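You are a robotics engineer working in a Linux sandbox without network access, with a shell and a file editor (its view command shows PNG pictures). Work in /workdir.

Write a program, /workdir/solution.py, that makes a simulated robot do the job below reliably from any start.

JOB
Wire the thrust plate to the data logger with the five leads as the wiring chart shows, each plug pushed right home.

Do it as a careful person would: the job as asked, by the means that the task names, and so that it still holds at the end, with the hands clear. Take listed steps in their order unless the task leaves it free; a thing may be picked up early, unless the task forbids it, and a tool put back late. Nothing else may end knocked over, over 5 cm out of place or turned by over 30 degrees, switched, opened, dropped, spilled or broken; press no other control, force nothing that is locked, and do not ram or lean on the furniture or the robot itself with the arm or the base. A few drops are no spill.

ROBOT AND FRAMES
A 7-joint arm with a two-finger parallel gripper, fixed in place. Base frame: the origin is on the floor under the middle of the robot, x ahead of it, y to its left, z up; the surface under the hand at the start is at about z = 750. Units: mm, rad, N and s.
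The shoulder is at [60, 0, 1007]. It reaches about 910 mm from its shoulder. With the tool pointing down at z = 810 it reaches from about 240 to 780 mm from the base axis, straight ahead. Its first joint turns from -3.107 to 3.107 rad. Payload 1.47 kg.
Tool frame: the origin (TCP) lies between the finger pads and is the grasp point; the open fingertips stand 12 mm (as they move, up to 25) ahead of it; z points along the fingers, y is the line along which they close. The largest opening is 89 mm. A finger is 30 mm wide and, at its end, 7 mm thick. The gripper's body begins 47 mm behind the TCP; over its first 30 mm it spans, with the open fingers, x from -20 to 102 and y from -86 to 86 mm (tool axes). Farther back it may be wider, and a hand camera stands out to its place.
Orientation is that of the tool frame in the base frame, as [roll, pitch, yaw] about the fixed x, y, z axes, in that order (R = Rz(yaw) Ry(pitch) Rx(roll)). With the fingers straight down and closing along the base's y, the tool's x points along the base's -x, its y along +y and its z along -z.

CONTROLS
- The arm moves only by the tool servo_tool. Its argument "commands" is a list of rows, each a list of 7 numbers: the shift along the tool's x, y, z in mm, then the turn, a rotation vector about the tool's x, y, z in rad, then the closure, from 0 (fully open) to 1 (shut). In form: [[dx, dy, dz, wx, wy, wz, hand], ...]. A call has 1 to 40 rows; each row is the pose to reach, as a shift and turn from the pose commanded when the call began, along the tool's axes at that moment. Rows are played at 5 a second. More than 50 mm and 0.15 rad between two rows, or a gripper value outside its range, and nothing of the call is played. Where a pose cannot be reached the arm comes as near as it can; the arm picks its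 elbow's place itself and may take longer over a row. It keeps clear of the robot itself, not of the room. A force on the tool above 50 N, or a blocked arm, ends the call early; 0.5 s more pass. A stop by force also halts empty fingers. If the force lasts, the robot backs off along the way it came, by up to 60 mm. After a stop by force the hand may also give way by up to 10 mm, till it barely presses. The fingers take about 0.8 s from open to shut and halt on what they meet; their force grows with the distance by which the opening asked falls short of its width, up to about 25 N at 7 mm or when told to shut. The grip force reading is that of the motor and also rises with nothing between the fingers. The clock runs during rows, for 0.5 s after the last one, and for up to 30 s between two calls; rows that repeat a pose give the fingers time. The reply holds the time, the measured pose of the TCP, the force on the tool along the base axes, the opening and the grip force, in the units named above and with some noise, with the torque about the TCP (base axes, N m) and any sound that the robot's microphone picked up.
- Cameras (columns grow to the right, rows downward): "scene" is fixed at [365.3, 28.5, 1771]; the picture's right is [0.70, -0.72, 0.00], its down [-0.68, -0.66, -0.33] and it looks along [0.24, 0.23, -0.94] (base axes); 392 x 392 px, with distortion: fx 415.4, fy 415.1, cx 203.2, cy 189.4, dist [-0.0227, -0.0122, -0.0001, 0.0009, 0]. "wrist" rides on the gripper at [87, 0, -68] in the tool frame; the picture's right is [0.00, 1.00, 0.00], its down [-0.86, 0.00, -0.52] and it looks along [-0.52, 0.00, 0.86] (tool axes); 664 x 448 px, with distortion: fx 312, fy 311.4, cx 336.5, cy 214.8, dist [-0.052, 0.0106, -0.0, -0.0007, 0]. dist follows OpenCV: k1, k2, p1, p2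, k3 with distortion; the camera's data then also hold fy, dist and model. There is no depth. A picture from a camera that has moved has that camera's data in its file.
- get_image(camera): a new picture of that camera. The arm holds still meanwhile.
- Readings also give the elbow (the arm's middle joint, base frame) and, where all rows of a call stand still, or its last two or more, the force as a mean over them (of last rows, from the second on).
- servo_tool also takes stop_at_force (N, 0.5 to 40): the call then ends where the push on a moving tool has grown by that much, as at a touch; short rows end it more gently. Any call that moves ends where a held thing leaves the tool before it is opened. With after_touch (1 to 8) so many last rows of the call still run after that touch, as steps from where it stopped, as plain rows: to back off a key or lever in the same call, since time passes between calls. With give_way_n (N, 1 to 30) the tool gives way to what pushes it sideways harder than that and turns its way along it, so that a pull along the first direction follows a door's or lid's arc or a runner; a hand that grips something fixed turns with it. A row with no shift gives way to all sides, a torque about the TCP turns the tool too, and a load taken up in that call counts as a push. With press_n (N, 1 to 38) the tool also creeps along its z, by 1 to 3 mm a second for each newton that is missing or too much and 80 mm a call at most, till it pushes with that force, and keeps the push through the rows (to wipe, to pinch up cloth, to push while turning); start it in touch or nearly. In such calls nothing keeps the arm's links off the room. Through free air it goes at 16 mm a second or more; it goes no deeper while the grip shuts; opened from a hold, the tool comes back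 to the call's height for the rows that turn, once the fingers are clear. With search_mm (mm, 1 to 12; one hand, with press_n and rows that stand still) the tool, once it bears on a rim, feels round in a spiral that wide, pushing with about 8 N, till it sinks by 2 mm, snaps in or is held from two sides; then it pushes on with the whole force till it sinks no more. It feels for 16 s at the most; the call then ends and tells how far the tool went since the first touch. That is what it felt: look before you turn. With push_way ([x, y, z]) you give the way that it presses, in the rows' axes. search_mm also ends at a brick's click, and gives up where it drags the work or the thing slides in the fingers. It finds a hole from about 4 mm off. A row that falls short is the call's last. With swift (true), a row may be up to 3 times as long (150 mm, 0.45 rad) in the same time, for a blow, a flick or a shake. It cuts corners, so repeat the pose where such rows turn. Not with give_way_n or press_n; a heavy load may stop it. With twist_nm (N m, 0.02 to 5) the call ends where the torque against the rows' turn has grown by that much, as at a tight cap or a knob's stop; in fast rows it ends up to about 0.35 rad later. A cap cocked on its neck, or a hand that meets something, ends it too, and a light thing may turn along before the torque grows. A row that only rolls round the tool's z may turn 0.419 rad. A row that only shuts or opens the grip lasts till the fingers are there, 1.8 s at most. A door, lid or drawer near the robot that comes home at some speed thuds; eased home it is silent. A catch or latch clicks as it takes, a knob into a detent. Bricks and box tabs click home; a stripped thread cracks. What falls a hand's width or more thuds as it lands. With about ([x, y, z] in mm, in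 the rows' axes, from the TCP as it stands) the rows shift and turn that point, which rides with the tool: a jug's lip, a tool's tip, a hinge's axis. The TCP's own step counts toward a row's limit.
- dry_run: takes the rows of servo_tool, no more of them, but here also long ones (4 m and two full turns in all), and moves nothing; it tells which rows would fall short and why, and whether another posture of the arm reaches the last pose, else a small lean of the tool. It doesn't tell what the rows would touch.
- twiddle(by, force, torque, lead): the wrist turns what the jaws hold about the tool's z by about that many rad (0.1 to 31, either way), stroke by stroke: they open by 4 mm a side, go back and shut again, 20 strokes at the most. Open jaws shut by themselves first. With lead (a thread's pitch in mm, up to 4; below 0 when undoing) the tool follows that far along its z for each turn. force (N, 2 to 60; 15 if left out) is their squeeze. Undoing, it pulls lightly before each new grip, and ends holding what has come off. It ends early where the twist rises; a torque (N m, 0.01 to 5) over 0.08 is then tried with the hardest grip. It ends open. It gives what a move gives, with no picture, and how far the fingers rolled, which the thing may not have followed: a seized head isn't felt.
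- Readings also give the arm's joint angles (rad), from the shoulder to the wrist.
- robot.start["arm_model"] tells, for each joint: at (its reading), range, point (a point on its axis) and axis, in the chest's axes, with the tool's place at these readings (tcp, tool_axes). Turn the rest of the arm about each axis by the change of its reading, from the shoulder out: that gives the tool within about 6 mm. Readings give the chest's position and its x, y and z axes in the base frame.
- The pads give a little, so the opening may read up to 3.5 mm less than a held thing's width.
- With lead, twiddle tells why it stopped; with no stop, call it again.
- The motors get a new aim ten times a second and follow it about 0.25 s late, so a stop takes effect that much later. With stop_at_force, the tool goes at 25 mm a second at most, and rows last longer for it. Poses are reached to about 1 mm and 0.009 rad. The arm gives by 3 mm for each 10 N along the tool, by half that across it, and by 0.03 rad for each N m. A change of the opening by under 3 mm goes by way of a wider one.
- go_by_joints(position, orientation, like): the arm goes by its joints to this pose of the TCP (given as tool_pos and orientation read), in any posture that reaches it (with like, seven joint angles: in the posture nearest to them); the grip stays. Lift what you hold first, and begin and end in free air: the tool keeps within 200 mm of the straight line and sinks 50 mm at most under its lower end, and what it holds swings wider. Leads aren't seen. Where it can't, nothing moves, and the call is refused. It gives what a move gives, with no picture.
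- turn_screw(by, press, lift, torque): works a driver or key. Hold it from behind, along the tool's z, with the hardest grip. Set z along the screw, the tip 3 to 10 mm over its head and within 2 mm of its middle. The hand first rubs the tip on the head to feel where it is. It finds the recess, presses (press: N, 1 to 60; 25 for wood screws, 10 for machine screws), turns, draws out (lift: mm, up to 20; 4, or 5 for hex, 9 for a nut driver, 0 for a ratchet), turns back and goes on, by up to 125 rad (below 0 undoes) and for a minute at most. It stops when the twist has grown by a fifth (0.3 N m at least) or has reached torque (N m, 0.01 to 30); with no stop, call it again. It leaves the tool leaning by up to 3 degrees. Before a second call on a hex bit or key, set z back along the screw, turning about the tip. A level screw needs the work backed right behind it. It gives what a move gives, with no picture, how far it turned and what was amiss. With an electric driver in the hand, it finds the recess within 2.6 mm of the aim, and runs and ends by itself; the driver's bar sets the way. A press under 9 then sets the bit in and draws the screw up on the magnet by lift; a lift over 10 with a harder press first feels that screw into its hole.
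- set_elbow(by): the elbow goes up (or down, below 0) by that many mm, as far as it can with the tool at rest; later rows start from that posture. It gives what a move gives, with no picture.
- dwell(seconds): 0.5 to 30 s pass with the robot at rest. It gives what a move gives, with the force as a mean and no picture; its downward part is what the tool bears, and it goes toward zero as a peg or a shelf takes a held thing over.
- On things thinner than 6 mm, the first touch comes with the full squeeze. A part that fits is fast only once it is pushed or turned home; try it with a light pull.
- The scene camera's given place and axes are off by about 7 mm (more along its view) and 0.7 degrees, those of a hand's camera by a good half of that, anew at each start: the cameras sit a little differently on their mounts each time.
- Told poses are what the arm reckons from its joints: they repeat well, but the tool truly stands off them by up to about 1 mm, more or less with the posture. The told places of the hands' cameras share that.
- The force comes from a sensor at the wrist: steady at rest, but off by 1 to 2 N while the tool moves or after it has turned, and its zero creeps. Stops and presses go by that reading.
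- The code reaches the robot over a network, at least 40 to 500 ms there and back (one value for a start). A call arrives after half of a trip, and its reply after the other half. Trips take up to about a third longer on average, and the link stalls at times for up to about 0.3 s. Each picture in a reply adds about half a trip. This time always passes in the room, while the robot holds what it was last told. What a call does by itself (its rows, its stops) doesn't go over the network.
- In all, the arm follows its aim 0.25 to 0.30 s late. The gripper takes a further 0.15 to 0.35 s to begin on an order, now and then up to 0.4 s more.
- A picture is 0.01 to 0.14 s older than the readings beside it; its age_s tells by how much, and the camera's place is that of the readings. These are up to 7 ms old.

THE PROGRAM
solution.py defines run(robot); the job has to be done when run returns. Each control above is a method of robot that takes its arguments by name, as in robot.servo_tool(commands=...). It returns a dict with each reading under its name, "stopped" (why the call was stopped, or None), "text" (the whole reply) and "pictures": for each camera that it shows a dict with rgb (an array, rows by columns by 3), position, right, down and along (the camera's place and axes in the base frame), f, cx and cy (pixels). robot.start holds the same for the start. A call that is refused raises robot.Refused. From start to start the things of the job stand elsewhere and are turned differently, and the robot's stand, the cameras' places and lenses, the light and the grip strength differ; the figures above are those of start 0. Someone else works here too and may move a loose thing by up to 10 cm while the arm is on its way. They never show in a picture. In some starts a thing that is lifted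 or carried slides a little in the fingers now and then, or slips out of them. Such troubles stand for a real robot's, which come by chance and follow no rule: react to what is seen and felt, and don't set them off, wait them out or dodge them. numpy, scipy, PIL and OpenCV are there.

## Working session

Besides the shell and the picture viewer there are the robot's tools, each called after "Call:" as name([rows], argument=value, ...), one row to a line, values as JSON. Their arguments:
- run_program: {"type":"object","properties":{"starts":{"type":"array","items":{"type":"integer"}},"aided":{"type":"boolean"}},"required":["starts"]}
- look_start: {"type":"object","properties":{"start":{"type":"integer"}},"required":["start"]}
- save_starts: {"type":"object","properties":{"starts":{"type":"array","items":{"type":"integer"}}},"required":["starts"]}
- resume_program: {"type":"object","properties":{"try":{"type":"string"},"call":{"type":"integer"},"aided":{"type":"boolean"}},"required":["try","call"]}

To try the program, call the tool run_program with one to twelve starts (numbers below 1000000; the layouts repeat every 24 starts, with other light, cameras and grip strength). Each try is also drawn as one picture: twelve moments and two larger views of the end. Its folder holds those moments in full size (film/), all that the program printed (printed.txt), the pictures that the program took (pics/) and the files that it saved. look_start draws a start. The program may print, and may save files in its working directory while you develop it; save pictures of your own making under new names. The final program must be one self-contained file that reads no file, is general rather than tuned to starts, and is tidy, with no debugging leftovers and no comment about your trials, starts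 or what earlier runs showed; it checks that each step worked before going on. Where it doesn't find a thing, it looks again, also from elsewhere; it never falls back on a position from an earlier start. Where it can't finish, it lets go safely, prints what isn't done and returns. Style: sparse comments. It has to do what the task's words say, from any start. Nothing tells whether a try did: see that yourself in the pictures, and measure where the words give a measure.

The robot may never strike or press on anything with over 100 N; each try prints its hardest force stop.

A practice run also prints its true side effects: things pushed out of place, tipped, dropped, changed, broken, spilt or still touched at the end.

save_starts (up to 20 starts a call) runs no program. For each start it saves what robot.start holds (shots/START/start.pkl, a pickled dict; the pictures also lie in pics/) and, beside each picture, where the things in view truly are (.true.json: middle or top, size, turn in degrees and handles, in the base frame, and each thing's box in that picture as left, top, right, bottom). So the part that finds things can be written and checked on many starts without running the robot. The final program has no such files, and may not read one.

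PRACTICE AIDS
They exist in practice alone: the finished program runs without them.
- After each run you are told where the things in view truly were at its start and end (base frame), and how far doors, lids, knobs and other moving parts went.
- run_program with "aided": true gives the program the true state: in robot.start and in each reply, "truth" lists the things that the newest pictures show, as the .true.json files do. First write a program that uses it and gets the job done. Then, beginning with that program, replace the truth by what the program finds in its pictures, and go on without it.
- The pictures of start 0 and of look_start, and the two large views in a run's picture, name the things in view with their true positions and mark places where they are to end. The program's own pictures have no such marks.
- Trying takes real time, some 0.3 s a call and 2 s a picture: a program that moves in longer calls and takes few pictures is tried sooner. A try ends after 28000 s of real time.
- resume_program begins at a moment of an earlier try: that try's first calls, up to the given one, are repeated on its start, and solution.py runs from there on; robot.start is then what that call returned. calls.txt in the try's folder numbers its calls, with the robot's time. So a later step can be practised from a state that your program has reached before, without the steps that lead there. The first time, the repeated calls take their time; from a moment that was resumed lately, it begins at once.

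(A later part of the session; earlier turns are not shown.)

Call:
run_program(starts=[600,601,602,603,604,605,606,607,608,609,610,611])

```text
start 600: the program ran to its end; ended at 457 s after 186 calls; force stops 0; side effects: none; picture: runs/030_start600/film.png
truly, at the start (base frame, mm): white lead middle [595.0, 149.0, 753.0]; white plug middle [604.0, 342.0, 757.0], turned 177.0 degrees; white plug middle [587.0, -43.0, 757.0], turned -2.0 degrees; red lead middle [581.0, 129.0, 753.0]; red plug middle [594.0, 423.0, 757.0], turned 175.0 degrees; red plug middle [570.0, -165.0, 757.0], turned -2.0 degrees; green lead middle [523.0, 131.0, 754.0]; green plug middle [475.0, 355.0, 758.0], turned -157.0 degrees; green plug middle [523.0, -103.0, 757.0], turned 0.0 degrees; blue lead middle [506.0, 223.0, 753.0]; blue plug middle [547.0, 513.0, 757.0], turned 176.0 degrees; blue plug middle [469.0, -68.0, 757.0], turned -8.0 degrees; yellow lead middle [422.0, 207.0, 753.0]; yellow plug middle [414.0, 441.0, 757.0], turned -178.0 degrees; yellow plug middle [430.0, -28.0, 757.0], turned 2.0 degrees
truly, at the end (base frame, mm): white lead middle [517.0, 176.0, 767.0]; white plug middle [616.0, 246.0, 784.0], turned 90.0 degrees; white plug middle [616.0, 134.0, 785.0], turned 90.0 degrees; red lead middle [522.0, 232.0, 766.0]; red plug middle [618.0, 453.0, 784.0], turned 92.0 degrees; red plug middle [618.0, 30.0, 784.0], turned 89.0 degrees; green lead middle [527.0, 139.0, 765.0]; green plug middle [618.0, 298.0, 785.0], turned 90.0 degrees; green plug middle [618.0, -22.0, 784.0], turned 90.0 degrees; blue lead middle [511.0, 137.0, 763.0]; blue plug middle [618.0, 350.0, 785.0], turned 90.0 degrees; blue plug middle [618.0,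 -74.0, 785.0], turned 90.0 degrees; yellow lead middle [525.0, 239.0, 773.0]; yellow plug middle [618.0, 402.0, 785.0], turned 90.0 degrees; yellow plug middle [618.0, 82.0, 785.0], turned 90.0 degrees

start 601: the program ran to its end; ended at 423 s after 172 calls; force stops 0; side effects: none; picture: runs/030_start601/film.png
truly, at the start (base frame, mm): white lead middle [546.0, 306.0, 753.0]; white plug middle [499.0, 485.0, 758.0], turned -154.0 degrees; white plug middle [546.0, 115.0, 757.0], turned -2.0 degrees; red lead middle [512.0, 281.0, 753.0]; red plug middle [531.0, 575.0, 757.0], turned 172.0 degrees; red plug middle [511.0, -14.0, 757.0], turned -2.0 degrees; green lead middle [463.0, 304.0, 753.0]; green plug middle [473.0, 539.0, 757.0], turned 177.0 degrees; green plug middle [452.0, 70.0, 757.0], turned -3.0 degrees; blue lead middle [379.0, 228.0, 753.0]; blue plug middle [350.0, 518.0, 757.0], turned -170.0 degrees; blue plug middle [365.0, -65.0, 757.0], turned -6.0 degrees; yellow lead middle [408.0, 371.0, 753.0]; yellow plug middle [432.0, 603.0, 757.0], turned 174.0 degrees; yellow plug middle [434.0, 144.0, 757.0], turned 17.0 degrees
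truly, at the end (base frame, mm): white lead middle [466.0, 283.0, 767.0]; white plug middle [566.0, 346.0, 784.0], turned 90.0 degrees; white plug middle [566.0, 234.0, 785.0], turned 90.0 degrees; red lead middle [463.0, 339.0, 762.0]; red plug middle [568.0, 554.0, 784.0], turned 90.0 degrees; red plug middle [568.0, 130.0, 785.0], turned 90.0 degrees; green lead middle [476.0, 234.0, 767.0]; green plug middle [568.0, 398.0, 784.0], turned 90.0 degrees; green plug middle [568.0, 78.0, 784.0], turned 90.0 degrees; blue lead middle [460.0, 234.0, 766.0]; blue plug middle [568.0, 450.0, 785.0], turned 90.0 degrees; blue plug middle [568.0, 26.0, 785.0], turned 90.0 degrees; yellow lead middle [475.0, 340.0, 773.0]; yellow plug middle [568.0, 502.0, 784.0], turned 91.0 degrees; yellow plug middle [568.0, 182.0, 784.0], turned 90.0 degrees

start 602: the program ran to its end; ended at 468 s after 183 calls; force stops 0; side effects: none; picture: runs/030_start602/film.png
truly, at the start (base frame, mm): white lead middle [602.0, 190.0, 753.0]; white plug middle [600.0, 382.0, 757.0], turned -179.0 degrees; white plug middle [605.0, -3.0, 757.0], turned 1.0 degrees; red lead middle [565.0, 250.0, 753.0]; red plug middle [585.0, 544.0, 757.0], turned 176.0 degrees; red plug middle [546.0, -43.0, 757.0], turned -4.0 degrees; green lead middle [517.0, 252.0, 753.0]; green plug middle [509.0, 485.0, 757.0], turned 172.0 degrees; green plug middle [509.0, 18.0, 757.0], turned -5.0 degrees; blue lead middle [526.0, 331.0, 753.0]; blue plug middle [569.0, 617.0, 757.0], turned 174.0 degrees; blue plug middle [472.0, 47.0, 757.0], turned -7.0 degrees; yellow lead middle [399.0, 268.0, 753.0]; yellow plug middle [397.0, 503.0, 757.0], turned -180.0 degrees; yellow plug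 middle [401.0, 34.0, 757.0], turned 0.0 degrees; mug middle [690.0, -320.0, 972.0], turned -120.0 degrees
truly, at the end (base frame, mm): white lead middle [519.0, 221.0, 766.0]; white plug middle [616.0, 296.0, 785.0], turned 90.0 degrees; white plug middle [617.0, 184.0, 784.0], turned 90.0 degrees; red lead middle [515.0, 286.0, 762.0]; red plug middle [619.0, 504.0, 784.0], turned 90.0 degrees; red plug middle [618.0, 80.0, 784.0], turned 90.0 degrees; green lead middle [524.0, 188.0, 770.0]; green plug middle [618.0, 348.0, 784.0], turned 90.0 degrees; green plug middle [618.0, 28.0, 784.0], turned 90.0 degrees; blue lead middle [516.0, 184.0, 767.0]; blue plug middle [619.0, 400.0, 784.0], turned 90.0 degrees; blue plug middle [618.0, -24.0, 784.0], turned 90.0 degrees; yellow lead middle [526.0, 288.0, 772.0]; yellow plug middle [618.0, 452.0, 785.0], turned 90.0 degrees; yellow plug middle [619.0, 132.0, 784.0], turned 90.0 degrees

start 603: the program ran to its end; ended at 438 s after 171 calls; force stops 0; side effects: none; picture: runs/030_start603/film.png
truly, at the start (base frame, mm): white lead middle [444.0, 178.0, 756.0]; white plug middle [480.0, 347.0, 757.0], turned -37.0 degrees; white plug middle [513.0, 5.0, 757.0], turned -146.0 degrees; red lead middle [492.0, 181.0, 753.0]; red plug middle [498.0, 475.0, 757.0], turned 179.0 degrees; red plug middle [491.0, -113.0, 757.0], turned 1.0 degrees; green lead middle [316.0, 91.0, 754.0]; green plug middle [307.0, 325.0, 758.0], turned 179.0 degrees; green plug middle [326.0, -143.0, 757.0], turned 1.0 degrees; blue lead middle [389.0, 195.0, 753.0]; blue plug middle [384.0, 489.0, 757.0], turned -179.0 degrees; blue plug middle [395.0, -100.0, 757.0], turned 1.0 degrees; yellow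 lead middle [324.0, 227.0, 754.0]; yellow plug middle [348.0, 458.0, 757.0], turned 176.0 degrees; yellow plug middle [328.0, -3.0, 758.0], turned 9.0 degrees
truly, at the end (base frame, mm): white lead middle [417.0, 198.0, 771.0]; white plug middle [517.0, 246.0, 784.0], turned -90.0 degrees; white plug middle [517.0, 134.0, 784.0], turned -90.0 degrees; red lead middle [413.0, 240.0, 763.0]; red plug middle [518.0, 454.0, 784.0], turned 91.0 degrees; red plug middle [518.0, 30.0, 784.0], turned 90.0 degrees; green lead middle [424.0, 135.0, 774.0]; green plug middle [518.0, 298.0, 785.0], turned 91.0 degrees; green plug middle [518.0, -22.0, 785.0], turned 90.0 degrees; blue lead middle [411.0, 136.0, 764.0]; blue plug middle [518.0, 350.0, 784.0], turned 90.0 degrees; blue plug middle [518.0, -74.0, 784.0], turned 90.0 degrees; yellow lead middle [425.0, 238.0, 774.0]; yellow plug middle [518.0, 402.0, 784.0], turned 91.0 degrees; yellow plug middle [518.0, 82.0, 785.0], turned 89.0 degrees

start 604: the program ran to its end; ended at 550 s after 210 calls; force stops 0; side effects: none; picture: runs/030_start604/film.png
truly, at the start (base frame, mm): white lead middle [548.0, 227.0, 754.0]; white plug middle [517.0, 414.0, 757.0], turned -162.0 degrees; white plug middle [550.0, 35.0, 757.0], turned 0.0 degrees; red lead middle [544.0, 315.0, 753.0]; red plug middle [587.0, 606.0, 757.0], turned 171.0 degrees; red plug middle [479.0, 27.0, 757.0], turned -16.0 degrees; green lead middle [479.0, 310.0, 753.0]; green plug middle [502.0, 542.0, 757.0], turned 176.0 degrees; green plug middle [458.0, 77.0, 757.0], turned -6.0 degrees; blue lead middle [495.0, 250.0, 753.0]; blue plug middle [455.0, 541.0, 757.0], turned -177.0 degrees; blue plug middle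 [540.0, -41.0, 757.0], turned 4.0 degrees; yellow lead middle [371.0, 204.0, 753.0]; yellow plug middle [353.0, 438.0, 757.0], turned -175.0 degrees; yellow plug middle [390.0, -30.0, 757.0], turned 5.0 degrees
truly, at the end (base frame, mm): white lead middle [467.0, 240.0, 766.0]; white plug middle [567.0, 296.0, 784.0], turned 89.0 degrees; white plug middle [566.0, 184.0, 785.0], turned 91.0 degrees; red lead middle [465.0, 281.0, 765.0]; red plug middle [568.0, 504.0, 784.0], turned 90.0 degrees; red plug middle [568.0, 80.0, 784.0], turned 90.0 degrees; green lead middle [490.0, 182.0, 765.0]; green plug middle [568.0, 348.0, 784.0], turned 90.0 degrees; green plug middle [568.0, 28.0, 785.0], turned 90.0 degrees; blue lead middle [467.0, 194.0, 762.0]; blue plug middle [568.0, 400.0, 784.0], turned 90.0 degrees; blue plug middle [568.0, -24.0, 784.0], turned 89.0 degrees; yellow lead middle [475.0, 289.0, 772.0]; yellow plug middle [568.0, 452.0, 785.0], turned 90.0 degrees; yellow plug middle [568.0, 132.0, 784.0], turned 90.0 degrees

start 605: the program ran to its end; ended at 489 s after 171 calls; force stops 0; side effects: none; picture: runs/030_start605/film.png
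truly, at the start (base frame, mm): white lead middle [478.0, 376.0, 753.0]; white plug middle [490.0, 569.0, 757.0], turned 177.0 degrees; white plug middle [467.0, 184.0, 757.0], turned -3.0 degrees; red lead middle [458.0, 349.0, 753.0]; red plug middle [467.0, 643.0, 757.0], turned 178.0 degrees; red plug middle [449.0, 55.0, 757.0], turned -2.0 degrees; green lead middle [415.0, 341.0, 753.0]; green plug middle [416.0, 575.0, 757.0], turned 180.0 degrees; green plug middle [415.0, 106.0, 757.0], turned 0.0 degrees; blue lead middle [341.0, 307.0, 753.0]; blue plug middle [370.0, 600.0, 757.0], turned 174.0 degrees; blue plug middle [312.0, 14.0, 757.0], turned -6.0 degrees; yellow lead middle [297.0, 329.0, 753.0]; yellow plug middle [297.0, 563.0, 757.0], turned 180.0 degrees; yellow plug middle [297.0, 94.0, 757.0], turned 0.0 degrees
truly, at the end (base frame, mm): white lead middle [418.0, 327.0, 768.0]; white plug middle [517.0, 396.0, 785.0], turned 90.0 degrees; white plug middle [517.0, 284.0, 784.0], turned 90.0 degrees; red lead middle [415.0, 386.0, 762.0]; red plug middle [518.0, 604.0, 785.0], turned 90.0 degrees; red plug middle [519.0, 180.0, 784.0], turned 90.0 degrees; green lead middle [426.0, 284.0, 769.0]; green plug middle [518.0, 448.0, 784.0], turned 90.0 degrees; green plug middle [518.0, 128.0, 785.0], turned 90.0 degrees; blue lead middle [408.0, 290.0, 764.0]; blue plug middle [518.0, 500.0, 784.0], turned 91.0 degrees; blue plug middle [518.0, 76.0, 784.0], turned 90.0 degrees; yellow lead middle [425.0, 388.0, 773.0]; yellow plug middle [518.0, 552.0, 785.0], turned 90.0 degrees; yellow plug middle [518.0, 232.0, 785.0], turned 90.0 degrees

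start 606: the program ran to its end; ended at 416 s after 171 calls; force stops 0; side effects: none; picture: runs/030_start606/film.png
truly, at the start (base frame, mm): white lead middle [594.0, 117.0, 753.0]; white plug middle [585.0, 310.0, 757.0], turned -177.0 degrees; white plug middle [604.0, -75.0, 757.0], turned 3.0 degrees; red lead middle [548.0, 189.0, 753.0]; red plug middle [549.0, 484.0, 757.0], turned 180.0 degrees; red plug middle [547.0, -105.0, 757.0], turned 0.0 degrees; green lead middle [517.0, 143.0, 753.0]; green plug middle [525.0, 377.0, 757.0], turned 178.0 degrees; green plug middle [509.0, -92.0, 757.0], turned -2.0 degrees; blue lead middle [463.0, 176.0, 753.0]; blue plug middle [467.0, 470.0, 757.0], turned 179.0 degrees; blue plug middle [460.0, -119.0, 757.0], turned -1.0 degrees; yellow lead middle [424.0, 229.0, 753.0]; yellow plug middle [414.0, 463.0, 757.0], turned -178.0 degrees; yellow plug middle [433.0, -5.0, 757.0], turned 2.0 degrees; mug middle [690.0, -370.0, 972.0], turned -120.0 degrees
truly, at the end (base frame, mm): white lead middle [516.0, 182.0, 768.0]; white plug middle [616.0, 246.0, 785.0], turned 90.0 degrees; white plug middle [616.0, 134.0, 785.0], turned 90.0 degrees; red lead middle [512.0, 239.0, 763.0]; red plug middle [618.0, 454.0, 784.0], turned 91.0 degrees; red plug middle [618.0, 30.0, 784.0], turned 90.0 degrees; green lead middle [527.0, 134.0, 766.0]; green plug middle [618.0, 298.0, 785.0], turned 90.0 degrees; green plug middle [618.0, -22.0, 785.0], turned 90.0 degrees; blue lead middle [510.0, 138.0, 764.0]; blue plug middle [618.0, 350.0, 784.0], turned 90.0 degrees; blue plug middle [618.0, -74.0, 785.0], turned 90.0 degrees; yellow lead middle [525.0, 239.0, 773.0]; yellow plug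 middle [618.0, 402.0, 785.0], turned 90.0 degrees; yellow plug middle [618.0, 82.0, 785.0], turned 90.0 degrees

start 607: the program ran to its end; ended at 425 s after 163 calls; force stops 0; side effects: none; picture: runs/030_start607/film.png
truly, at the start (base frame, mm): white lead middle [590.0, 219.0, 753.0]; white plug middle [605.0, 411.0, 757.0], turned 175.0 degrees; white plug middle [582.0, 27.0, 757.0], turned 1.0 degrees; red lead middle [560.0, 249.0, 753.0]; red plug middle [551.0, 544.0, 757.0], turned -178.0 degrees; red plug middle [571.0, -45.0, 757.0], turned 3.0 degrees; green lead middle [517.0, 173.0, 753.0]; green plug middle [520.0, 408.0, 757.0], turned 176.0 degrees; green plug middle [524.0, -61.0, 757.0], turned 2.0 degrees; blue lead middle [490.0, 230.0, 753.0]; blue plug middle [504.0, 525.0, 757.0], turned 177.0 degrees; blue plug middle [476.0, -64.0, 757.0], turned -3.0 degrees; yellow lead middle [438.0, 212.0, 753.0]; yellow plug middle [437.0, 446.0, 757.0], turned -180.0 degrees; yellow plug middle [438.0, -23.0, 757.0], turned 0.0 degrees
truly, at the end (base frame, mm): white lead middle [516.0, 235.0, 767.0]; white plug middle [616.0, 296.0, 785.0], turned 90.0 degrees; white plug middle [617.0, 184.0, 785.0], turned 90.0 degrees; red lead middle [522.0, 279.0, 763.0]; red plug middle [618.0, 504.0, 785.0], turned 90.0 degrees; red plug middle [618.0, 80.0, 784.0], turned 90.0 degrees; green lead middle [527.0, 191.0, 765.0]; green plug middle [618.0, 348.0, 785.0], turned 90.0 degrees; green plug middle [618.0, 28.0, 784.0], turned 89.0 degrees; blue lead middle [511.0, 186.0, 763.0]; blue plug middle [618.0, 400.0, 784.0], turned 90.0 degrees; blue plug middle [618.0, -24.0, 785.0], turned 90.0 degrees; yellow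 lead middle [525.0, 288.0, 772.0]; yellow plug middle [618.0, 452.0, 785.0], turned 90.0 degrees; yellow plug middle [618.0, 132.0, 784.0], turned 90.0 degrees

start 608: the program ran to its end; ended at 503 s after 199 calls; force stops 1, the hardest at 50 N; side effects: none; picture: runs/030_start608/film.png
truly, at the start (base frame, mm): white lead middle [546.0, 208.0, 753.0]; white plug middle [571.0, 399.0, 757.0], turned 168.0 degrees; white plug middle [540.0, 15.0, 757.0], turned -1.0 degrees; red lead middle [526.0, 275.0, 753.0]; red plug middle [553.0, 568.0, 757.0], turned 175.0 degrees; red plug middle [500.0, -18.0, 757.0], turned -5.0 degrees; green lead middle [443.0, 270.0, 754.0]; green plug middle [370.0, 486.0, 758.0], turned -150.0 degrees; green plug middle [461.0, 38.0, 757.0], turned 0.0 degrees; blue lead middle [443.0, 314.0, 753.0]; blue plug middle [463.0, 608.0, 757.0], turned 176.0 degrees; blue plug middle [426.0, 20.0, 757.0], turned -4.0 degrees; yellow lead middle [384.0, 356.0, 753.0]; yellow plug middle [381.0, 590.0, 757.0], turned -179.0 degrees; yellow plug middle [388.0, 121.0, 757.0], turned 1.0 degrees
truly, at the end (base frame, mm): white lead middle [466.0, 280.0, 767.0]; white plug middle [566.0, 346.0, 784.0], turned 90.0 degrees; white plug middle [566.0, 234.0, 785.0], turned 90.0 degrees; red lead middle [465.0, 336.0, 763.0]; red plug middle [568.0, 554.0, 784.0], turned 90.0 degrees; red plug middle [568.0, 130.0, 784.0], turned 90.0 degrees; green lead middle [477.0, 235.0, 765.0]; green plug middle [568.0, 398.0, 785.0], turned 90.0 degrees; green plug middle [568.0, 78.0, 784.0], turned 89.0 degrees; blue lead middle [460.0, 237.0, 763.0]; blue plug middle [568.0, 450.0, 784.0], turned 90.0 degrees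; blue plug middle [568.0, 26.0, 784.0], turned 90.0 degrees; yellow lead middle [475.0, 339.0, 772.0]; yellow plug middle [568.0, 502.0, 784.0], turned 90.0 degrees; yellow plug middle [568.0, 182.0, 785.0], turned 90.0 degrees

start 609: the program ran to its end; ended at 529 s after 197 calls; force stops 0; side effects: none; picture: runs/030_start609/film.png
truly, at the start (base frame, mm): white lead middle [522.0, 265.0, 753.0]; white plug middle [518.0, 458.0, 757.0], turned -179.0 degrees; white plug middle [526.0, 73.0, 757.0], turned 1.0 degrees; red lead middle [555.0, 228.0, 753.0]; red plug middle [554.0, 522.0, 757.0], turned -180.0 degrees; red plug middle [557.0, -67.0, 757.0], turned 0.0 degrees; green lead middle [490.0, 229.0, 753.0]; green plug middle [459.0, 462.0, 757.0], turned -172.0 degrees; green plug middle [521.0, -3.0, 757.0], turned 8.0 degrees; blue lead middle [425.0, 288.0, 753.0]; blue plug middle [407.0, 566.0, 757.0], turned -167.0 degrees; blue plug middle [427.0, 8.0, 758.0], turned 15.0 degrees; yellow lead middle [418.0, 143.0, 754.0]; yellow plug middle [390.0, 372.0, 757.0], turned -167.0 degrees; yellow plug middle [419.0, -90.0, 757.0], turned 2.0 degrees; mug middle [640.0, -320.0, 972.0], turned -120.0 degrees
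truly, at the end (base frame, mm): white lead middle [466.0, 235.0, 765.0]; white plug middle [567.0, 296.0, 784.0], turned 90.0 degrees; white plug middle [566.0, 183.0, 783.0], turned 91.0 degrees; red lead middle [472.0, 280.0, 762.0]; red plug middle [569.0, 504.0, 784.0], turned 90.0 degrees; red plug middle [568.0, 80.0, 784.0], turned 90.0 degrees; green lead middle [478.0, 193.0, 764.0]; green plug middle [568.0, 348.0, 785.0], turned 90.0 degrees; green plug middle [568.0, 28.0, 784.0], turned 89.0 degrees; blue lead middle [466.0, 183.0, 767.0]; blue plug middle [568.0, 400.0, 785.0], turned 90.0 degrees; blue plug middle [568.0, -24.0, 785.0], turned 90.0 degrees; yellow lead middle [475.0, 287.0, 771.0]; yellow plug middle [568.0, 452.0, 784.0], turned 91.0 degrees; yellow plug middle [568.0, 132.0, 784.0], turned 90.0 degrees

start 610: the program ran to its end; ended at 471 s after 172 calls; force stops 0; side effects: none; picture: runs/030_start610/film.png
truly, at the start (base frame, mm): white lead middle [522.0, 221.0, 753.0]; white plug middle [523.0, 414.0, 757.0], turned -180.0 degrees; white plug middle [519.0, 29.0, 757.0], turned -1.0 degrees; red lead middle [537.0, 234.0, 753.0]; red plug middle [525.0, 528.0, 757.0], turned -176.0 degrees; red plug middle [547.0, -60.0, 757.0], turned 2.0 degrees; green lead middle [466.0, 273.0, 753.0]; green plug middle [462.0, 508.0, 757.0], turned -179.0 degrees; green plug middle [469.0, 39.0, 757.0], turned 1.0 degrees; blue lead middle [430.0, 261.0, 753.0]; blue plug middle [414.0, 555.0, 757.0], turned -177.0 degrees; blue plug middle [445.0, -33.0, 757.0], turned 3.0 degrees; yellow lead middle [394.0, 198.0, 753.0]; yellow plug middle [395.0, 432.0, 757.0], turned 180.0 degrees; yellow plug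 middle [393.0, -37.0, 757.0], turned 0.0 degrees; mug middle [640.0, -320.0, 972.0], turned -120.0 degrees
truly, at the end (base frame, mm): white lead middle [467.0, 225.0, 766.0]; white plug middle [567.0, 296.0, 784.0], turned 90.0 degrees; white plug middle [567.0, 184.0, 784.0], turned 90.0 degrees; red lead middle [470.0, 278.0, 766.0]; red plug middle [569.0, 504.0, 784.0], turned 91.0 degrees; red plug middle [568.0, 80.0, 784.0], turned 90.0 degrees; green lead middle [479.0, 195.0, 766.0]; green plug middle [568.0, 348.0, 784.0], turned 90.0 degrees; green plug middle [568.0, 28.0, 785.0], turned 90.0 degrees; blue lead middle [462.0, 184.0, 763.0]; blue plug middle [568.0, 400.0, 785.0], turned 90.0 degrees; blue plug middle [568.0, -24.0, 784.0], turned 90.0 degrees; yellow lead middle [475.0, 289.0, 772.0]; yellow plug middle [568.0, 452.0, 784.0], turned 90.0 degrees; yellow plug middle [569.0, 132.0, 784.0], turned 90.0 degrees

start 611: the program ran to its end; ended at 496 s after 173 calls; force stops 0; side effects: none; picture: runs/030_start611/film.png
truly, at the start (base frame, mm): white lead middle [589.0, 182.0, 753.0]; white plug middle [580.0, 375.0, 757.0], turned -178.0 degrees; white plug middle [597.0, -11.0, 757.0], turned 2.0 degrees; red lead middle [532.0, 278.0, 753.0]; red plug middle [505.0, 571.0, 757.0], turned -179.0 degrees; red plug middle [560.0, -16.0, 757.0], turned 4.0 degrees; green lead middle [527.0, 292.0, 754.0]; green plug middle [575.0, 516.0, 757.0], turned 179.0 degrees; green plug middle [490.0, 67.0, 757.0], turned 1.0 degrees; blue lead middle [458.0, 257.0, 753.0]; blue plug middle [453.0, 551.0, 757.0], turned -179.0 degrees; blue plug middle [463.0, -38.0, 757.0], turned 1.0 degrees; yellow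 lead middle [424.0, 301.0, 753.0]; yellow plug middle [419.0, 535.0, 757.0], turned -179.0 degrees; yellow plug middle [430.0, 67.0, 757.0], turned 1.0 degrees
truly, at the end (base frame, mm): white lead middle [527.0, 210.0, 770.0]; white plug middle [617.0, 296.0, 785.0], turned 90.0 degrees; white plug middle [616.0, 184.0, 785.0], turned 90.0 degrees; red lead middle [512.0, 289.0, 763.0]; red plug middle [618.0, 504.0, 785.0], turned 90.0 degrees; red plug middle [618.0, 80.0, 784.0], turned 90.0 degrees; green lead middle [523.0, 187.0, 769.0]; green plug middle [619.0, 348.0, 784.0], turned 90.0 degrees; green plug middle [618.0, 28.0, 785.0], turned 90.0 degrees; blue lead middle [510.0, 187.0, 763.0]; blue plug middle [619.0, 400.0, 784.0], turned 90.0 degrees; blue plug middle [618.0, -24.0, 784.0], turned 89.0 degrees; yellow lead middle [526.0, 288.0, 771.0]; yellow plug middle [619.0, 452.0, 784.0], turned 90.0 degrees; yellow plug middle [618.0, 132.0, 784.0], turned 90.0 degrees
```

Call:
run_program(starts=[612,613,614,615,616,617,618,619,620,621,622,623])

```text
start 612: the program ran to its end; ended at 467 s after 182 calls; force stops 0; side effects: none; picture: runs/031_start612/film.png
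truly, at the start (base frame, mm): white lead middle [530.0, 271.0, 754.0]; white plug middle [515.0, 464.0, 757.0], turned -180.0 degrees; white plug middle [540.0, 78.0, 757.0], turned -1.0 degrees; red lead middle [523.0, 264.0, 753.0]; red plug middle [549.0, 557.0, 757.0], turned 175.0 degrees; red plug middle [496.0, -30.0, 757.0], turned -5.0 degrees; green lead middle [472.0, 293.0, 753.0]; green plug middle [471.0, 528.0, 757.0], turned 179.0 degrees; green plug middle [474.0, 59.0, 757.0], turned 0.0 degrees; blue lead middle [443.0, 322.0, 753.0]; blue plug middle [448.0, 617.0, 757.0], turned 179.0 degrees; blue plug middle [439.0, 28.0, 757.0], turned -1.0 degrees; yellow lead middle [372.0, 279.0, 753.0]; yellow plug middle [394.0, 512.0, 757.0], turned 175.0 degrees; yellow plug middle [350.0, 45.0, 757.0], turned -5.0 degrees; mug middle [640.0, -270.0, 972.0], turned -120.0 degrees
truly, at the end (base frame, mm): white lead middle [468.0, 276.0, 767.0]; white plug middle [567.0, 346.0, 784.0], turned 90.0 degrees; white plug middle [566.0, 234.0, 785.0], turned 90.0 degrees; red lead middle [471.0, 331.0, 763.0]; red plug middle [568.0, 554.0, 785.0], turned 90.0 degrees; red plug middle [568.0, 130.0, 784.0], turned 90.0 degrees; green lead middle [476.0, 240.0, 765.0]; green plug middle [568.0, 398.0, 785.0], turned 90.0 degrees; green plug middle [568.0, 78.0, 785.0], turned 90.0 degrees; blue lead middle [458.0, 239.0, 763.0]; blue plug middle [568.0, 450.0, 785.0], turned 91.0 degrees; blue plug middle [568.0, 26.0, 784.0], turned 90.0 degrees; yellow lead middle [475.0, 339.0, 771.0]; yellow plug middle [568.0, 502.0, 785.0], turned 90.0 degrees; yellow plug middle [568.0, 182.0, 784.0], turned 90.0 degrees

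start 613: the program ran to its end; ended at 445 s after 169 calls; force stops 0; side effects: none; picture: runs/031_start613/film.png
truly, at the start (base frame, mm): white lead middle [540.0, 303.0, 753.0]; white plug middle [545.0, 496.0, 757.0], turned 178.0 degrees; white plug middle [534.0, 111.0, 757.0], turned -2.0 degrees; red lead middle [511.0, 322.0, 753.0]; red plug middle [518.0, 616.0, 757.0], turned 178.0 degrees; red plug middle [519.0, 28.0, 760.0], turned 3.0 degrees; green lead middle [465.0, 200.0, 754.0]; green plug middle [477.0, 433.0, 757.0], turned 177.0 degrees; green plug middle [456.0, -33.0, 757.0], turned -3.0 degrees; blue lead middle [465.0, 220.0, 753.0]; blue plug middle [435.0, 507.0, 757.0], turned 168.0 degrees; blue plug middle [516.0, -68.0, 757.0], turned 0.0 degrees; yellow lead middle [381.0, 313.0, 753.0]; yellow plug middle [377.0, 547.0, 757.0], turned -179.0 degrees; yellow plug middle [386.0, 78.0, 757.0], turned 1.0 degrees
truly, at the end (base frame, mm): white lead middle [466.0, 282.0, 767.0]; white plug middle [567.0, 346.0, 784.0], turned 90.0 degrees; white plug middle [566.0, 234.0, 785.0], turned 90.0 degrees; red lead middle [467.0, 337.0, 762.0]; red plug middle [568.0, 554.0, 785.0], turned 90.0 degrees; red plug middle [568.0, 130.0, 784.0], turned 90.0 degrees; green lead middle [476.0, 235.0, 768.0]; green plug middle [569.0, 398.0, 784.0], turned 90.0 degrees; green plug middle [568.0, 78.0, 785.0], turned 90.0 degrees; blue lead middle [461.0, 235.0, 763.0]; blue plug middle [568.0, 450.0, 785.0], turned 90.0 degrees; blue plug middle [568.0, 26.0, 784.0], turned 90.0 degrees; yellow lead middle [475.0, 338.0, 773.0]; yellow plug middle [568.0, 502.0, 785.0], turned 90.0 degrees; yellow plug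 middle [568.0, 182.0, 784.0], turned 90.0 degrees

start 614: the program ran to its end; ended at 536 s after 208 calls; force stops 0; side effects: none; picture: runs/031_start614/film.png
truly, at the start (base frame, mm): white lead middle [508.0, 216.0, 758.0]; white plug middle [517.0, 409.0, 758.0], turned 105.0 degrees; white plug middle [482.0, 25.0, 758.0], turned -109.0 degrees; red lead middle [558.0, 206.0, 753.0]; red plug middle [544.0, 494.0, 757.0], turned -164.0 degrees; red plug middle [545.0, -84.0, 757.0], turned 2.0 degrees; green lead middle [469.0, 211.0, 753.0]; green plug middle [480.0, 445.0, 757.0], turned 177.0 degrees; green plug middle [458.0, -23.0, 757.0], turned -3.0 degrees; blue lead middle [431.0, 229.0, 753.0]; blue plug middle [456.0, 522.0, 757.0], turned 175.0 degrees; blue plug middle [406.0, -64.0, 757.0], turned -5.0 degrees; yellow lead middle [365.0, 241.0, 753.0]; yellow plug middle [359.0, 476.0, 757.0], turned -178.0 degrees; yellow plug middle [371.0, 7.0, 757.0], turned 2.0 degrees
truly, at the end (base frame, mm): white lead middle [469.0, 248.0, 773.0]; white plug middle [567.0, 296.0, 784.0], turned -141.0 degrees; white plug middle [566.0, 184.0, 784.0], turned -24.0 degrees; red lead middle [464.0, 285.0, 762.0]; red plug middle [569.0, 504.0, 784.0], turned 90.0 degrees; red plug middle [568.0, 80.0, 784.0], turned 89.0 degrees; green lead middle [477.0, 186.0, 764.0]; green plug middle [569.0, 348.0, 784.0], turned 90.0 degrees; green plug middle [568.0, 28.0, 784.0], turned 89.0 degrees; blue lead middle [461.0, 190.0, 763.0]; blue plug middle [568.0, 400.0, 785.0], turned 90.0 degrees; blue plug middle [568.0, -24.0, 784.0], turned 90.0 degrees; yellow lead middle [473.0, 290.0, 776.0]; yellow plug middle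 [569.0, 452.0, 785.0], turned 90.0 degrees; yellow plug middle [568.0, 132.0, 784.0], turned 90.0 degrees

start 615: the program ran to its end; ended at 475 s after 197 calls; force stops 0; side effects: none; picture: runs/031_start615/film.png
truly, at the start (base frame, mm): white lead middle [497.0, 190.0, 753.0]; white plug middle [503.0, 382.0, 759.0], turned 177.0 degrees; white plug middle [504.0, -3.0, 757.0], turned 3.0 degrees; red lead middle [471.0, 209.0, 753.0]; red plug middle [446.0, 502.0, 757.0], turned -177.0 degrees; red plug middle [497.0, -85.0, 757.0], turned 5.0 degrees; green lead middle [368.0, 77.0, 753.0]; green plug middle [417.0, 307.0, 757.0], turned 168.0 degrees; green plug middle [316.0, -152.0, 757.0], turned -14.0 degrees; blue lead middle [439.0, 254.0, 753.0]; blue plug middle [510.0, 537.0, 757.0], turned 174.0 degrees; blue plug middle [375.0, -31.0, 757.0], turned -14.0 degrees; yellow lead middle [319.0, 197.0, 753.0]; yellow plug middle [314.0, 431.0, 757.0], turned -179.0 degrees; yellow plug middle [323.0, -37.0, 757.0], turned 1.0 degrees; mug middle [590.0, -370.0, 972.0], turned -120.0 degrees
truly, at the end (base frame, mm): white lead middle [417.0, 175.0, 768.0]; white plug middle [516.0, 246.0, 785.0], turned 90.0 degrees; white plug middle [517.0, 134.0, 784.0], turned 90.0 degrees; red lead middle [416.0, 232.0, 762.0]; red plug middle [519.0, 454.0, 784.0], turned 91.0 degrees; red plug middle [518.0, 30.0, 784.0], turned 90.0 degrees; green lead middle [426.0, 134.0, 768.0]; green plug middle [518.0, 298.0, 784.0], turned 91.0 degrees; green plug middle [518.0, -22.0, 785.0], turned 90.0 degrees; blue lead middle [417.0, 145.0, 763.0]; blue plug middle [518.0, 350.0, 784.0], turned 90.0 degrees; blue plug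 middle [518.0, -74.0, 784.0], turned 90.0 degrees; yellow lead middle [425.0, 238.0, 773.0]; yellow plug middle [518.0, 402.0, 785.0], turned 91.0 degrees; yellow plug middle [518.0, 82.0, 784.0], turned 90.0 degrees

start 616: the program ran to its end; ended at 504 s after 174 calls; force stops 0; side effects: none; picture: runs/031_start616/film.png
truly, at the start (base frame, mm): white lead middle [558.0, 242.0, 753.0]; white plug middle [573.0, 434.0, 757.0], turned 178.0 degrees; white plug middle [547.0, 50.0, 757.0], turned -1.0 degrees; red lead middle [536.0, 364.0, 753.0]; red plug middle [569.0, 657.0, 757.0], turned 174.0 degrees; red plug middle [504.0, 71.0, 757.0], turned -6.0 degrees; green lead middle [457.0, 357.0, 753.0]; green plug middle [471.0, 591.0, 757.0], turned 177.0 degrees; green plug middle [443.0, 123.0, 757.0], turned -3.0 degrees; blue lead middle [487.0, 307.0, 753.0]; blue plug middle [525.0, 599.0, 757.0], turned 173.0 degrees; blue plug middle [449.0, 15.0, 757.0], turned -7.0 degrees; yellow lead middle [368.0, 248.0, 753.0]; yellow plug middle [357.0, 482.0, 757.0], turned -177.0 degrees; yellow plug middle [379.0, 14.0, 757.0], turned 3.0 degrees
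truly, at the end (base frame, mm): white lead middle [468.0, 274.0, 767.0]; white plug middle [566.0, 346.0, 785.0], turned 90.0 degrees; white plug middle [567.0, 234.0, 784.0], turned 90.0 degrees; red lead middle [461.0, 339.0, 763.0]; red plug middle [568.0, 554.0, 785.0], turned 90.0 degrees; red plug middle [568.0, 130.0, 784.0], turned 90.0 degrees; green lead middle [474.0, 236.0, 771.0]; green plug middle [568.0, 397.0, 784.0], turned 92.0 degrees; green plug middle [568.0, 78.0, 784.0], turned 90.0 degrees; blue lead middle [465.0, 242.0, 762.0]; blue plug middle [568.0, 450.0, 784.0], turned 90.0 degrees; blue plug middle [568.0, 26.0, 785.0], turned 90.0 degrees; yellow lead middle [475.0, 339.0, 772.0]; yellow plug middle [568.0, 502.0, 785.0], turned 90.0 degrees; yellow plug middle [568.0, 182.0, 784.0], turned 90.0 degrees

start 617: the program ran to its end; ended at 431 s after 169 calls; force stops 0; side effects: none; picture: runs/031_start617/film.png
truly, at the start (base frame, mm): white lead middle [540.0, 318.0, 753.0]; white plug middle [542.0, 511.0, 757.0], turned 179.0 degrees; white plug middle [538.0, 125.0, 757.0], turned -1.0 degrees; red lead middle [508.0, 310.0, 753.0]; red plug middle [499.0, 604.0, 757.0], turned -178.0 degrees; red plug middle [516.0, 15.0, 757.0], turned 2.0 degrees; green lead middle [477.0, 284.0, 753.0]; green plug middle [478.0, 519.0, 757.0], turned 180.0 degrees; green plug middle [475.0, 50.0, 757.0], turned 0.0 degrees; blue lead middle [454.0, 249.0, 753.0]; blue plug middle [438.0, 544.0, 757.0], turned -177.0 degrees; blue plug middle [469.0, -45.0, 757.0], turned 3.0 degrees; yellow lead middle [392.0, 292.0, 753.0]; yellow plug middle [389.0, 527.0, 757.0], turned -179.0 degrees; yellow plug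 middle [396.0, 58.0, 757.0], turned 1.0 degrees; mug middle [640.0, -270.0, 972.0], turned -120.0 degrees
truly, at the end (base frame, mm): white lead middle [466.0, 285.0, 767.0]; white plug middle [567.0, 346.0, 785.0], turned 90.0 degrees; white plug middle [567.0, 234.0, 784.0], turned 90.0 degrees; red lead middle [472.0, 330.0, 763.0]; red plug middle [568.0, 554.0, 785.0], turned 91.0 degrees; red plug middle [568.0, 130.0, 784.0], turned 90.0 degrees; green lead middle [478.0, 240.0, 765.0]; green plug middle [568.0, 398.0, 784.0], turned 90.0 degrees; green plug middle [568.0, 78.0, 785.0], turned 89.0 degrees; blue lead middle [465.0, 233.0, 762.0]; blue plug middle [568.0, 450.0, 785.0], turned 90.0 degrees; blue plug middle [569.0, 26.0, 784.0], turned 90.0 degrees; yellow lead middle [475.0, 339.0, 772.0]; yellow plug middle [568.0, 502.0, 785.0], turned 90.0 degrees; yellow plug middle [568.0, 182.0, 785.0], turned 90.0 degrees

start 618: the program ran to its end; ended at 454 s after 182 calls; force stops 0; side effects: none; picture: runs/031_start618/film.png
truly, at the start (base frame, mm): white lead middle [537.0, 318.0, 753.0]; white plug middle [529.0, 511.0, 757.0], turned -178.0 degrees; white plug middle [546.0, 126.0, 757.0], turned 2.0 degrees; red lead middle [502.0, 307.0, 753.0]; red plug middle [499.0, 602.0, 757.0], turned -179.0 degrees; red plug middle [506.0, 13.0, 757.0], turned 1.0 degrees; green lead middle [469.0, 291.0, 753.0]; green plug middle [474.0, 525.0, 757.0], turned 179.0 degrees; green plug middle [464.0, 56.0, 757.0], turned -1.0 degrees; blue lead middle [415.0, 306.0, 753.0]; blue plug middle [421.0, 600.0, 757.0], turned 179.0 degrees; blue plug middle [410.0, 11.0, 757.0], turned -1.0 degrees; yellow lead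 middle [377.0, 290.0, 753.0]; yellow plug middle [378.0, 525.0, 757.0], turned 180.0 degrees; yellow plug middle [376.0, 56.0, 757.0], turned 0.0 degrees
truly, at the end (base frame, mm): white lead middle [474.0, 358.0, 769.0]; white plug middle [567.0, 396.0, 785.0], turned 90.0 degrees; white plug middle [567.0, 284.0, 784.0], turned 90.0 degrees; red lead middle [472.0, 379.0, 762.0]; red plug middle [569.0, 604.0, 784.0], turned 90.0 degrees; red plug middle [568.0, 180.0, 784.0], turned 90.0 degrees; green lead middle [477.0, 292.0, 764.0]; green plug middle [568.0, 448.0, 784.0], turned 90.0 degrees; green plug middle [568.0, 128.0, 783.0], turned 90.0 degrees; blue lead middle [461.0, 286.0, 763.0]; blue plug middle [568.0, 500.0, 784.0], turned 90.0 degrees; blue plug middle [568.0, 76.0, 785.0], turned 90.0 degrees; yellow lead middle [473.0, 391.0, 767.0]; yellow plug middle [569.0, 552.0, 784.0], turned 90.0 degrees; yellow plug middle [568.0, 232.0, 784.0], turned 89.0 degrees

start 619: the program ran to its end; ended at 409 s after 155 calls; force stops 0; side effects: none; picture: runs/031_start619/film.png
truly, at the start (base frame, mm): white lead middle [546.0, 221.0, 754.0]; white plug middle [544.0, 401.0, 760.0], turned -157.0 degrees; white plug middle [534.0, 38.0, 757.0], turned 11.0 degrees; red lead middle [541.0, 228.0, 753.0]; red plug middle [516.0, 521.0, 757.0], turned -176.0 degrees; red plug middle [561.0, -66.0, 757.0], turned 4.0 degrees; green lead middle [412.0, 203.0, 754.0]; green plug middle [455.0, 433.0, 757.0], turned 169.0 degrees; green plug middle [369.0, -28.0, 757.0], turned -9.0 degrees; blue lead middle [470.0, 351.0, 753.0]; blue plug middle [505.0, 644.0, 757.0], turned 173.0 degrees; blue plug middle [435.0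, 59.0, 757.0], turned -7.0 degrees; yellow lead middle [384.0, 191.0, 753.0]; yellow plug middle [362.0, 424.0, 757.0], turned -174.0 degrees; yellow plug middle [409.0, -41.0, 757.0], turned 4.0 degrees
truly, at the end (base frame, mm): white lead middle [467.0, 295.0, 769.0]; white plug middle [566.0, 346.0, 785.0], turned 90.0 degrees; white plug middle [567.0, 234.0, 784.0], turned 90.0 degrees; red lead middle [465.0, 332.0, 763.0]; red plug middle [568.0, 553.0, 784.0], turned 91.0 degrees; red plug middle [568.0, 130.0, 784.0], turned 89.0 degrees; green lead middle [477.0, 243.0, 772.0]; green plug middle [568.0, 398.0, 784.0], turned 91.0 degrees; green plug middle [568.0, 78.0, 785.0], turned 90.0 degrees; blue lead middle [464.0, 243.0, 763.0]; blue plug middle [568.0, 450.0, 784.0], turned 90.0 degrees; blue plug middle [568.0, 26.0, 785.0], turned 90.0 degrees; yellow lead middle [478.0, 330.0, 773.0]; yellow plug middle [569.0, 502.0, 785.0], turned 90.0 degrees; yellow plug middle [568.0, 182.0, 784.0], turned 90.0 degrees

start 620: the program ran to its end; ended at 460 s after 183 calls; force stops 0; side effects: none; picture: runs/031_start620/film.png
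truly, at the start (base frame, mm): white lead middle [593.0, 246.0, 753.0]; white plug middle [600.0, 438.0, 757.0], turned -180.0 degrees; white plug middle [571.0, 54.0, 759.0], turned -10.0 degrees; red lead middle [567.0, 284.0, 753.0]; red plug middle [568.0, 577.0, 757.0], turned -179.0 degrees; red plug middle [577.0, -7.0, 757.0], turned -8.0 degrees; green lead middle [513.0, 270.0, 753.0]; green plug middle [519.0, 505.0, 757.0], turned 179.0 degrees; green plug middle [508.0, 36.0, 757.0], turned -1.0 degrees; blue lead middle [480.0, 237.0, 753.0]; blue plug middle [466.0, 531.0, 757.0], turned -177.0 degrees; blue plug middle [495.0, -58.0, 757.0], turned 3.0 degrees; yellow lead middle [407.0, 281.0, 753.0]; yellow plug middle [411.0, 515.0, 757.0], turned 179.0 degrees; yellow plug middle [404.0, 46.0, 757.0], turned -1.0 degrees; mug middle [690.0, -320.0, 972.0], turned -120.0 degrees
truly, at the end (base frame, mm): white lead middle [516.0, 232.0, 768.0]; white plug middle [616.0, 296.0, 785.0], turned 90.0 degrees; white plug middle [616.0, 184.0, 785.0], turned 90.0 degrees; red lead middle [513.0, 289.0, 762.0]; red plug middle [618.0, 504.0, 784.0], turned 90.0 degrees; red plug middle [618.0, 80.0, 784.0], turned 90.0 degrees; green lead middle [526.0, 185.0, 768.0]; green plug middle [618.0, 348.0, 784.0], turned 90.0 degrees; green plug middle [618.0, 28.0, 785.0], turned 90.0 degrees; blue lead middle [510.0, 186.0, 764.0]; blue plug middle [618.0, 400.0, 785.0], turned 90.0 degrees; blue plug middle [618.0, -24.0, 784.0], turned 90.0 degrees; yellow lead middle [525.0, 289.0, 773.0]; yellow plug middle [618.0, 452.0, 784.0], turned 90.0 degrees; yellow plug middle [618.0, 132.0, 785.0], turned 90.0 degrees

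start 621: the program ran to its end; ended at 524 s after 198 calls; force stops 0; side effects: none; picture: runs/031_start621/film.png
truly, at the start (base frame, mm): white lead middle [515.0, 238.0, 753.0]; white plug middle [529.0, 431.0, 757.0], turned 175.0 degrees; white plug middle [486.0, 47.0, 757.0], turned -15.0 degrees; red lead middle [533.0, 254.0, 753.0]; red plug middle [540.0, 548.0, 757.0], turned 179.0 degrees; red plug middle [525.0, -40.0, 757.0], turned -4.0 degrees; green lead middle [462.0, 270.0, 754.0]; green plug middle [474.0, 504.0, 757.0], turned 177.0 degrees; green plug middle [426.0, 38.0, 758.0], turned -16.0 degrees; blue lead middle [447.0, 204.0, 753.0]; blue plug middle [423.0, 498.0, 757.0], turned -175.0 degrees; blue plug middle [474.0, -89.0, 757.0], turned 5.0 degrees; yellow lead middle [391.0, 169.0, 753.0]; yellow plug middle [375.0, 403.0, 757.0], turned -176.0 degrees; yellow plug middle [406.0, -65.0, 757.0], turned 4.0 degrees; mug middle [640.0, -320.0, 972.0], turned -120.0 degrees
truly, at the end (base frame, mm): white lead middle [465.0, 236.0, 767.0]; white plug middle [566.0, 296.0, 785.0], turned 90.0 degrees; white plug middle [566.0, 184.0, 784.0], turned 90.0 degrees; red lead middle [465.0, 288.0, 762.0]; red plug middle [568.0, 504.0, 784.0], turned 90.0 degrees; red plug middle [568.0, 80.0, 784.0], turned 90.0 degrees; green lead middle [476.0, 185.0, 768.0]; green plug middle [568.0, 348.0, 785.0], turned 91.0 degrees; green plug middle [568.0, 28.0, 784.0], turned 90.0 degrees; blue lead middle [461.0, 185.0, 763.0]; blue plug middle [568.0, 400.0, 785.0], turned 90.0 degrees; blue plug middle [568.0, -24.0, 784.0], turned 90.0 degrees; yellow lead middle [475.0, 289.0, 773.0]; yellow plug middle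 [568.0, 452.0, 784.0], turned 90.0 degrees; yellow plug middle [569.0, 132.0, 784.0], turned 90.0 degrees

start 622: the program ran to its end; ended at 544 s after 209 calls; force stops 0; side effects: none; picture: runs/031_start622/film.png
truly, at the start (base frame, mm): white lead middle [594.0, 261.0, 753.0]; white plug middle [605.0, 453.0, 757.0], turned 177.0 degrees; white plug middle [584.0, 68.0, 757.0], turned -3.0 degrees; red lead middle [568.0, 289.0, 753.0]; red plug middle [575.0, 583.0, 757.0], turned 179.0 degrees; red plug middle [562.0, -6.0, 757.0], turned -1.0 degrees; green lead middle [512.0, 225.0, 753.0]; green plug middle [520.0, 459.0, 757.0], turned 178.0 degrees; green plug middle [504.0, -9.0, 757.0], turned -2.0 degrees; blue lead middle [474.0, 269.0, 753.0]; blue plug middle [482.0, 563.0, 757.0], turned 179.0 degrees; blue plug middle [467.0, -26.0, 757.0], turned -1.0 degrees; yellow lead middle [437.0, 268.0, 753.0]; yellow plug middle [439.0, 502.0, 757.0], turned 179.0 degrees; yellow plug middle [434.0, 33.0, 757.0], turned -1.0 degrees; mug middle [690.0, -320.0, 972.0], turned -120.0 degrees
truly, at the end (base frame, mm): white lead middle [517.0, 227.0, 766.0]; white plug middle [617.0, 296.0, 784.0], turned 90.0 degrees; white plug middle [616.0, 184.0, 785.0], turned 90.0 degrees; red lead middle [512.0, 288.0, 762.0]; red plug middle [618.0, 503.0, 784.0], turned 92.0 degrees; red plug middle [618.0, 80.0, 784.0], turned 90.0 degrees; green lead middle [527.0, 190.0, 766.0]; green plug middle [618.0, 348.0, 784.0], turned 90.0 degrees; green plug middle [618.0, 28.0, 784.0], turned 89.0 degrees; blue lead middle [514.0, 179.0, 766.0]; blue plug middle [618.0, 400.0, 784.0], turned 90.0 degrees; blue plug middle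 [618.0, -24.0, 785.0], turned 90.0 degrees; yellow lead middle [525.0, 288.0, 772.0]; yellow plug middle [618.0, 452.0, 785.0], turned 91.0 degrees; yellow plug middle [618.0, 132.0, 785.0], turned 90.0 degrees

start 623: the program ran to its end; ended at 569 s after 197 calls; force stops 0; side effects: none; picture: runs/031_start623/film.png
truly, at the start (base frame, mm): white lead middle [521.0, 181.0, 755.0]; white plug middle [528.0, 372.0, 757.0], turned 176.0 degrees; white plug middle [564.0, 3.0, 758.0], turned 34.0 degrees; red lead middle [533.0, 208.0, 753.0]; red plug middle [553.0, 499.0, 757.0], turned 177.0 degrees; red plug middle [528.0, -83.0, 757.0], turned 1.0 degrees; green lead middle [455.0, 290.0, 753.0]; green plug middle [456.0, 524.0, 757.0], turned 180.0 degrees; green plug middle [455.0, 55.0, 757.0], turned 0.0 degrees; blue lead middle [431.0, 259.0, 753.0]; blue plug middle [421.0, 553.0, 757.0], turned -178.0 degrees; blue plug middle [441.0, -35.0, 757.0], turned 2.0 degrees; yellow lead middle [383.0, 229.0, 753.0]; yellow plug middle [369.0, 463.0, 757.0], turned -177.0 degrees; yellow plug middle [396.0, -5.0, 757.0], turned 3.0 degrees
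truly, at the end (base frame, mm): white lead middle [475.0, 222.0, 773.0]; white plug middle [567.0, 296.0, 784.0], turned 90.0 degrees; white plug middle [566.0, 184.0, 785.0], turned 91.0 degrees; red lead middle [470.0, 285.0, 764.0]; red plug middle [568.0, 504.0, 784.0], turned 91.0 degrees; red plug middle [568.0, 80.0, 784.0], turned 90.0 degrees; green lead middle [479.0, 195.0, 765.0]; green plug middle [568.0, 348.0, 784.0], turned 90.0 degrees; green plug middle [568.0, 28.0, 785.0], turned 90.0 degrees; blue lead middle [462.0, 189.0, 762.0]; blue plug middle [568.0, 400.0, 785.0], turned 90.0 degrees; blue plug middle [568.0, -24.0, 784.0], turned 89.0 degrees; yellow lead middle [477.0, 280.0, 774.0]; yellow plug middle [568.0, 452.0, 785.0], turned 91.0 degrees; yellow plug middle [568.0, 132.0, 784.0], turned 90.0 degrees
```

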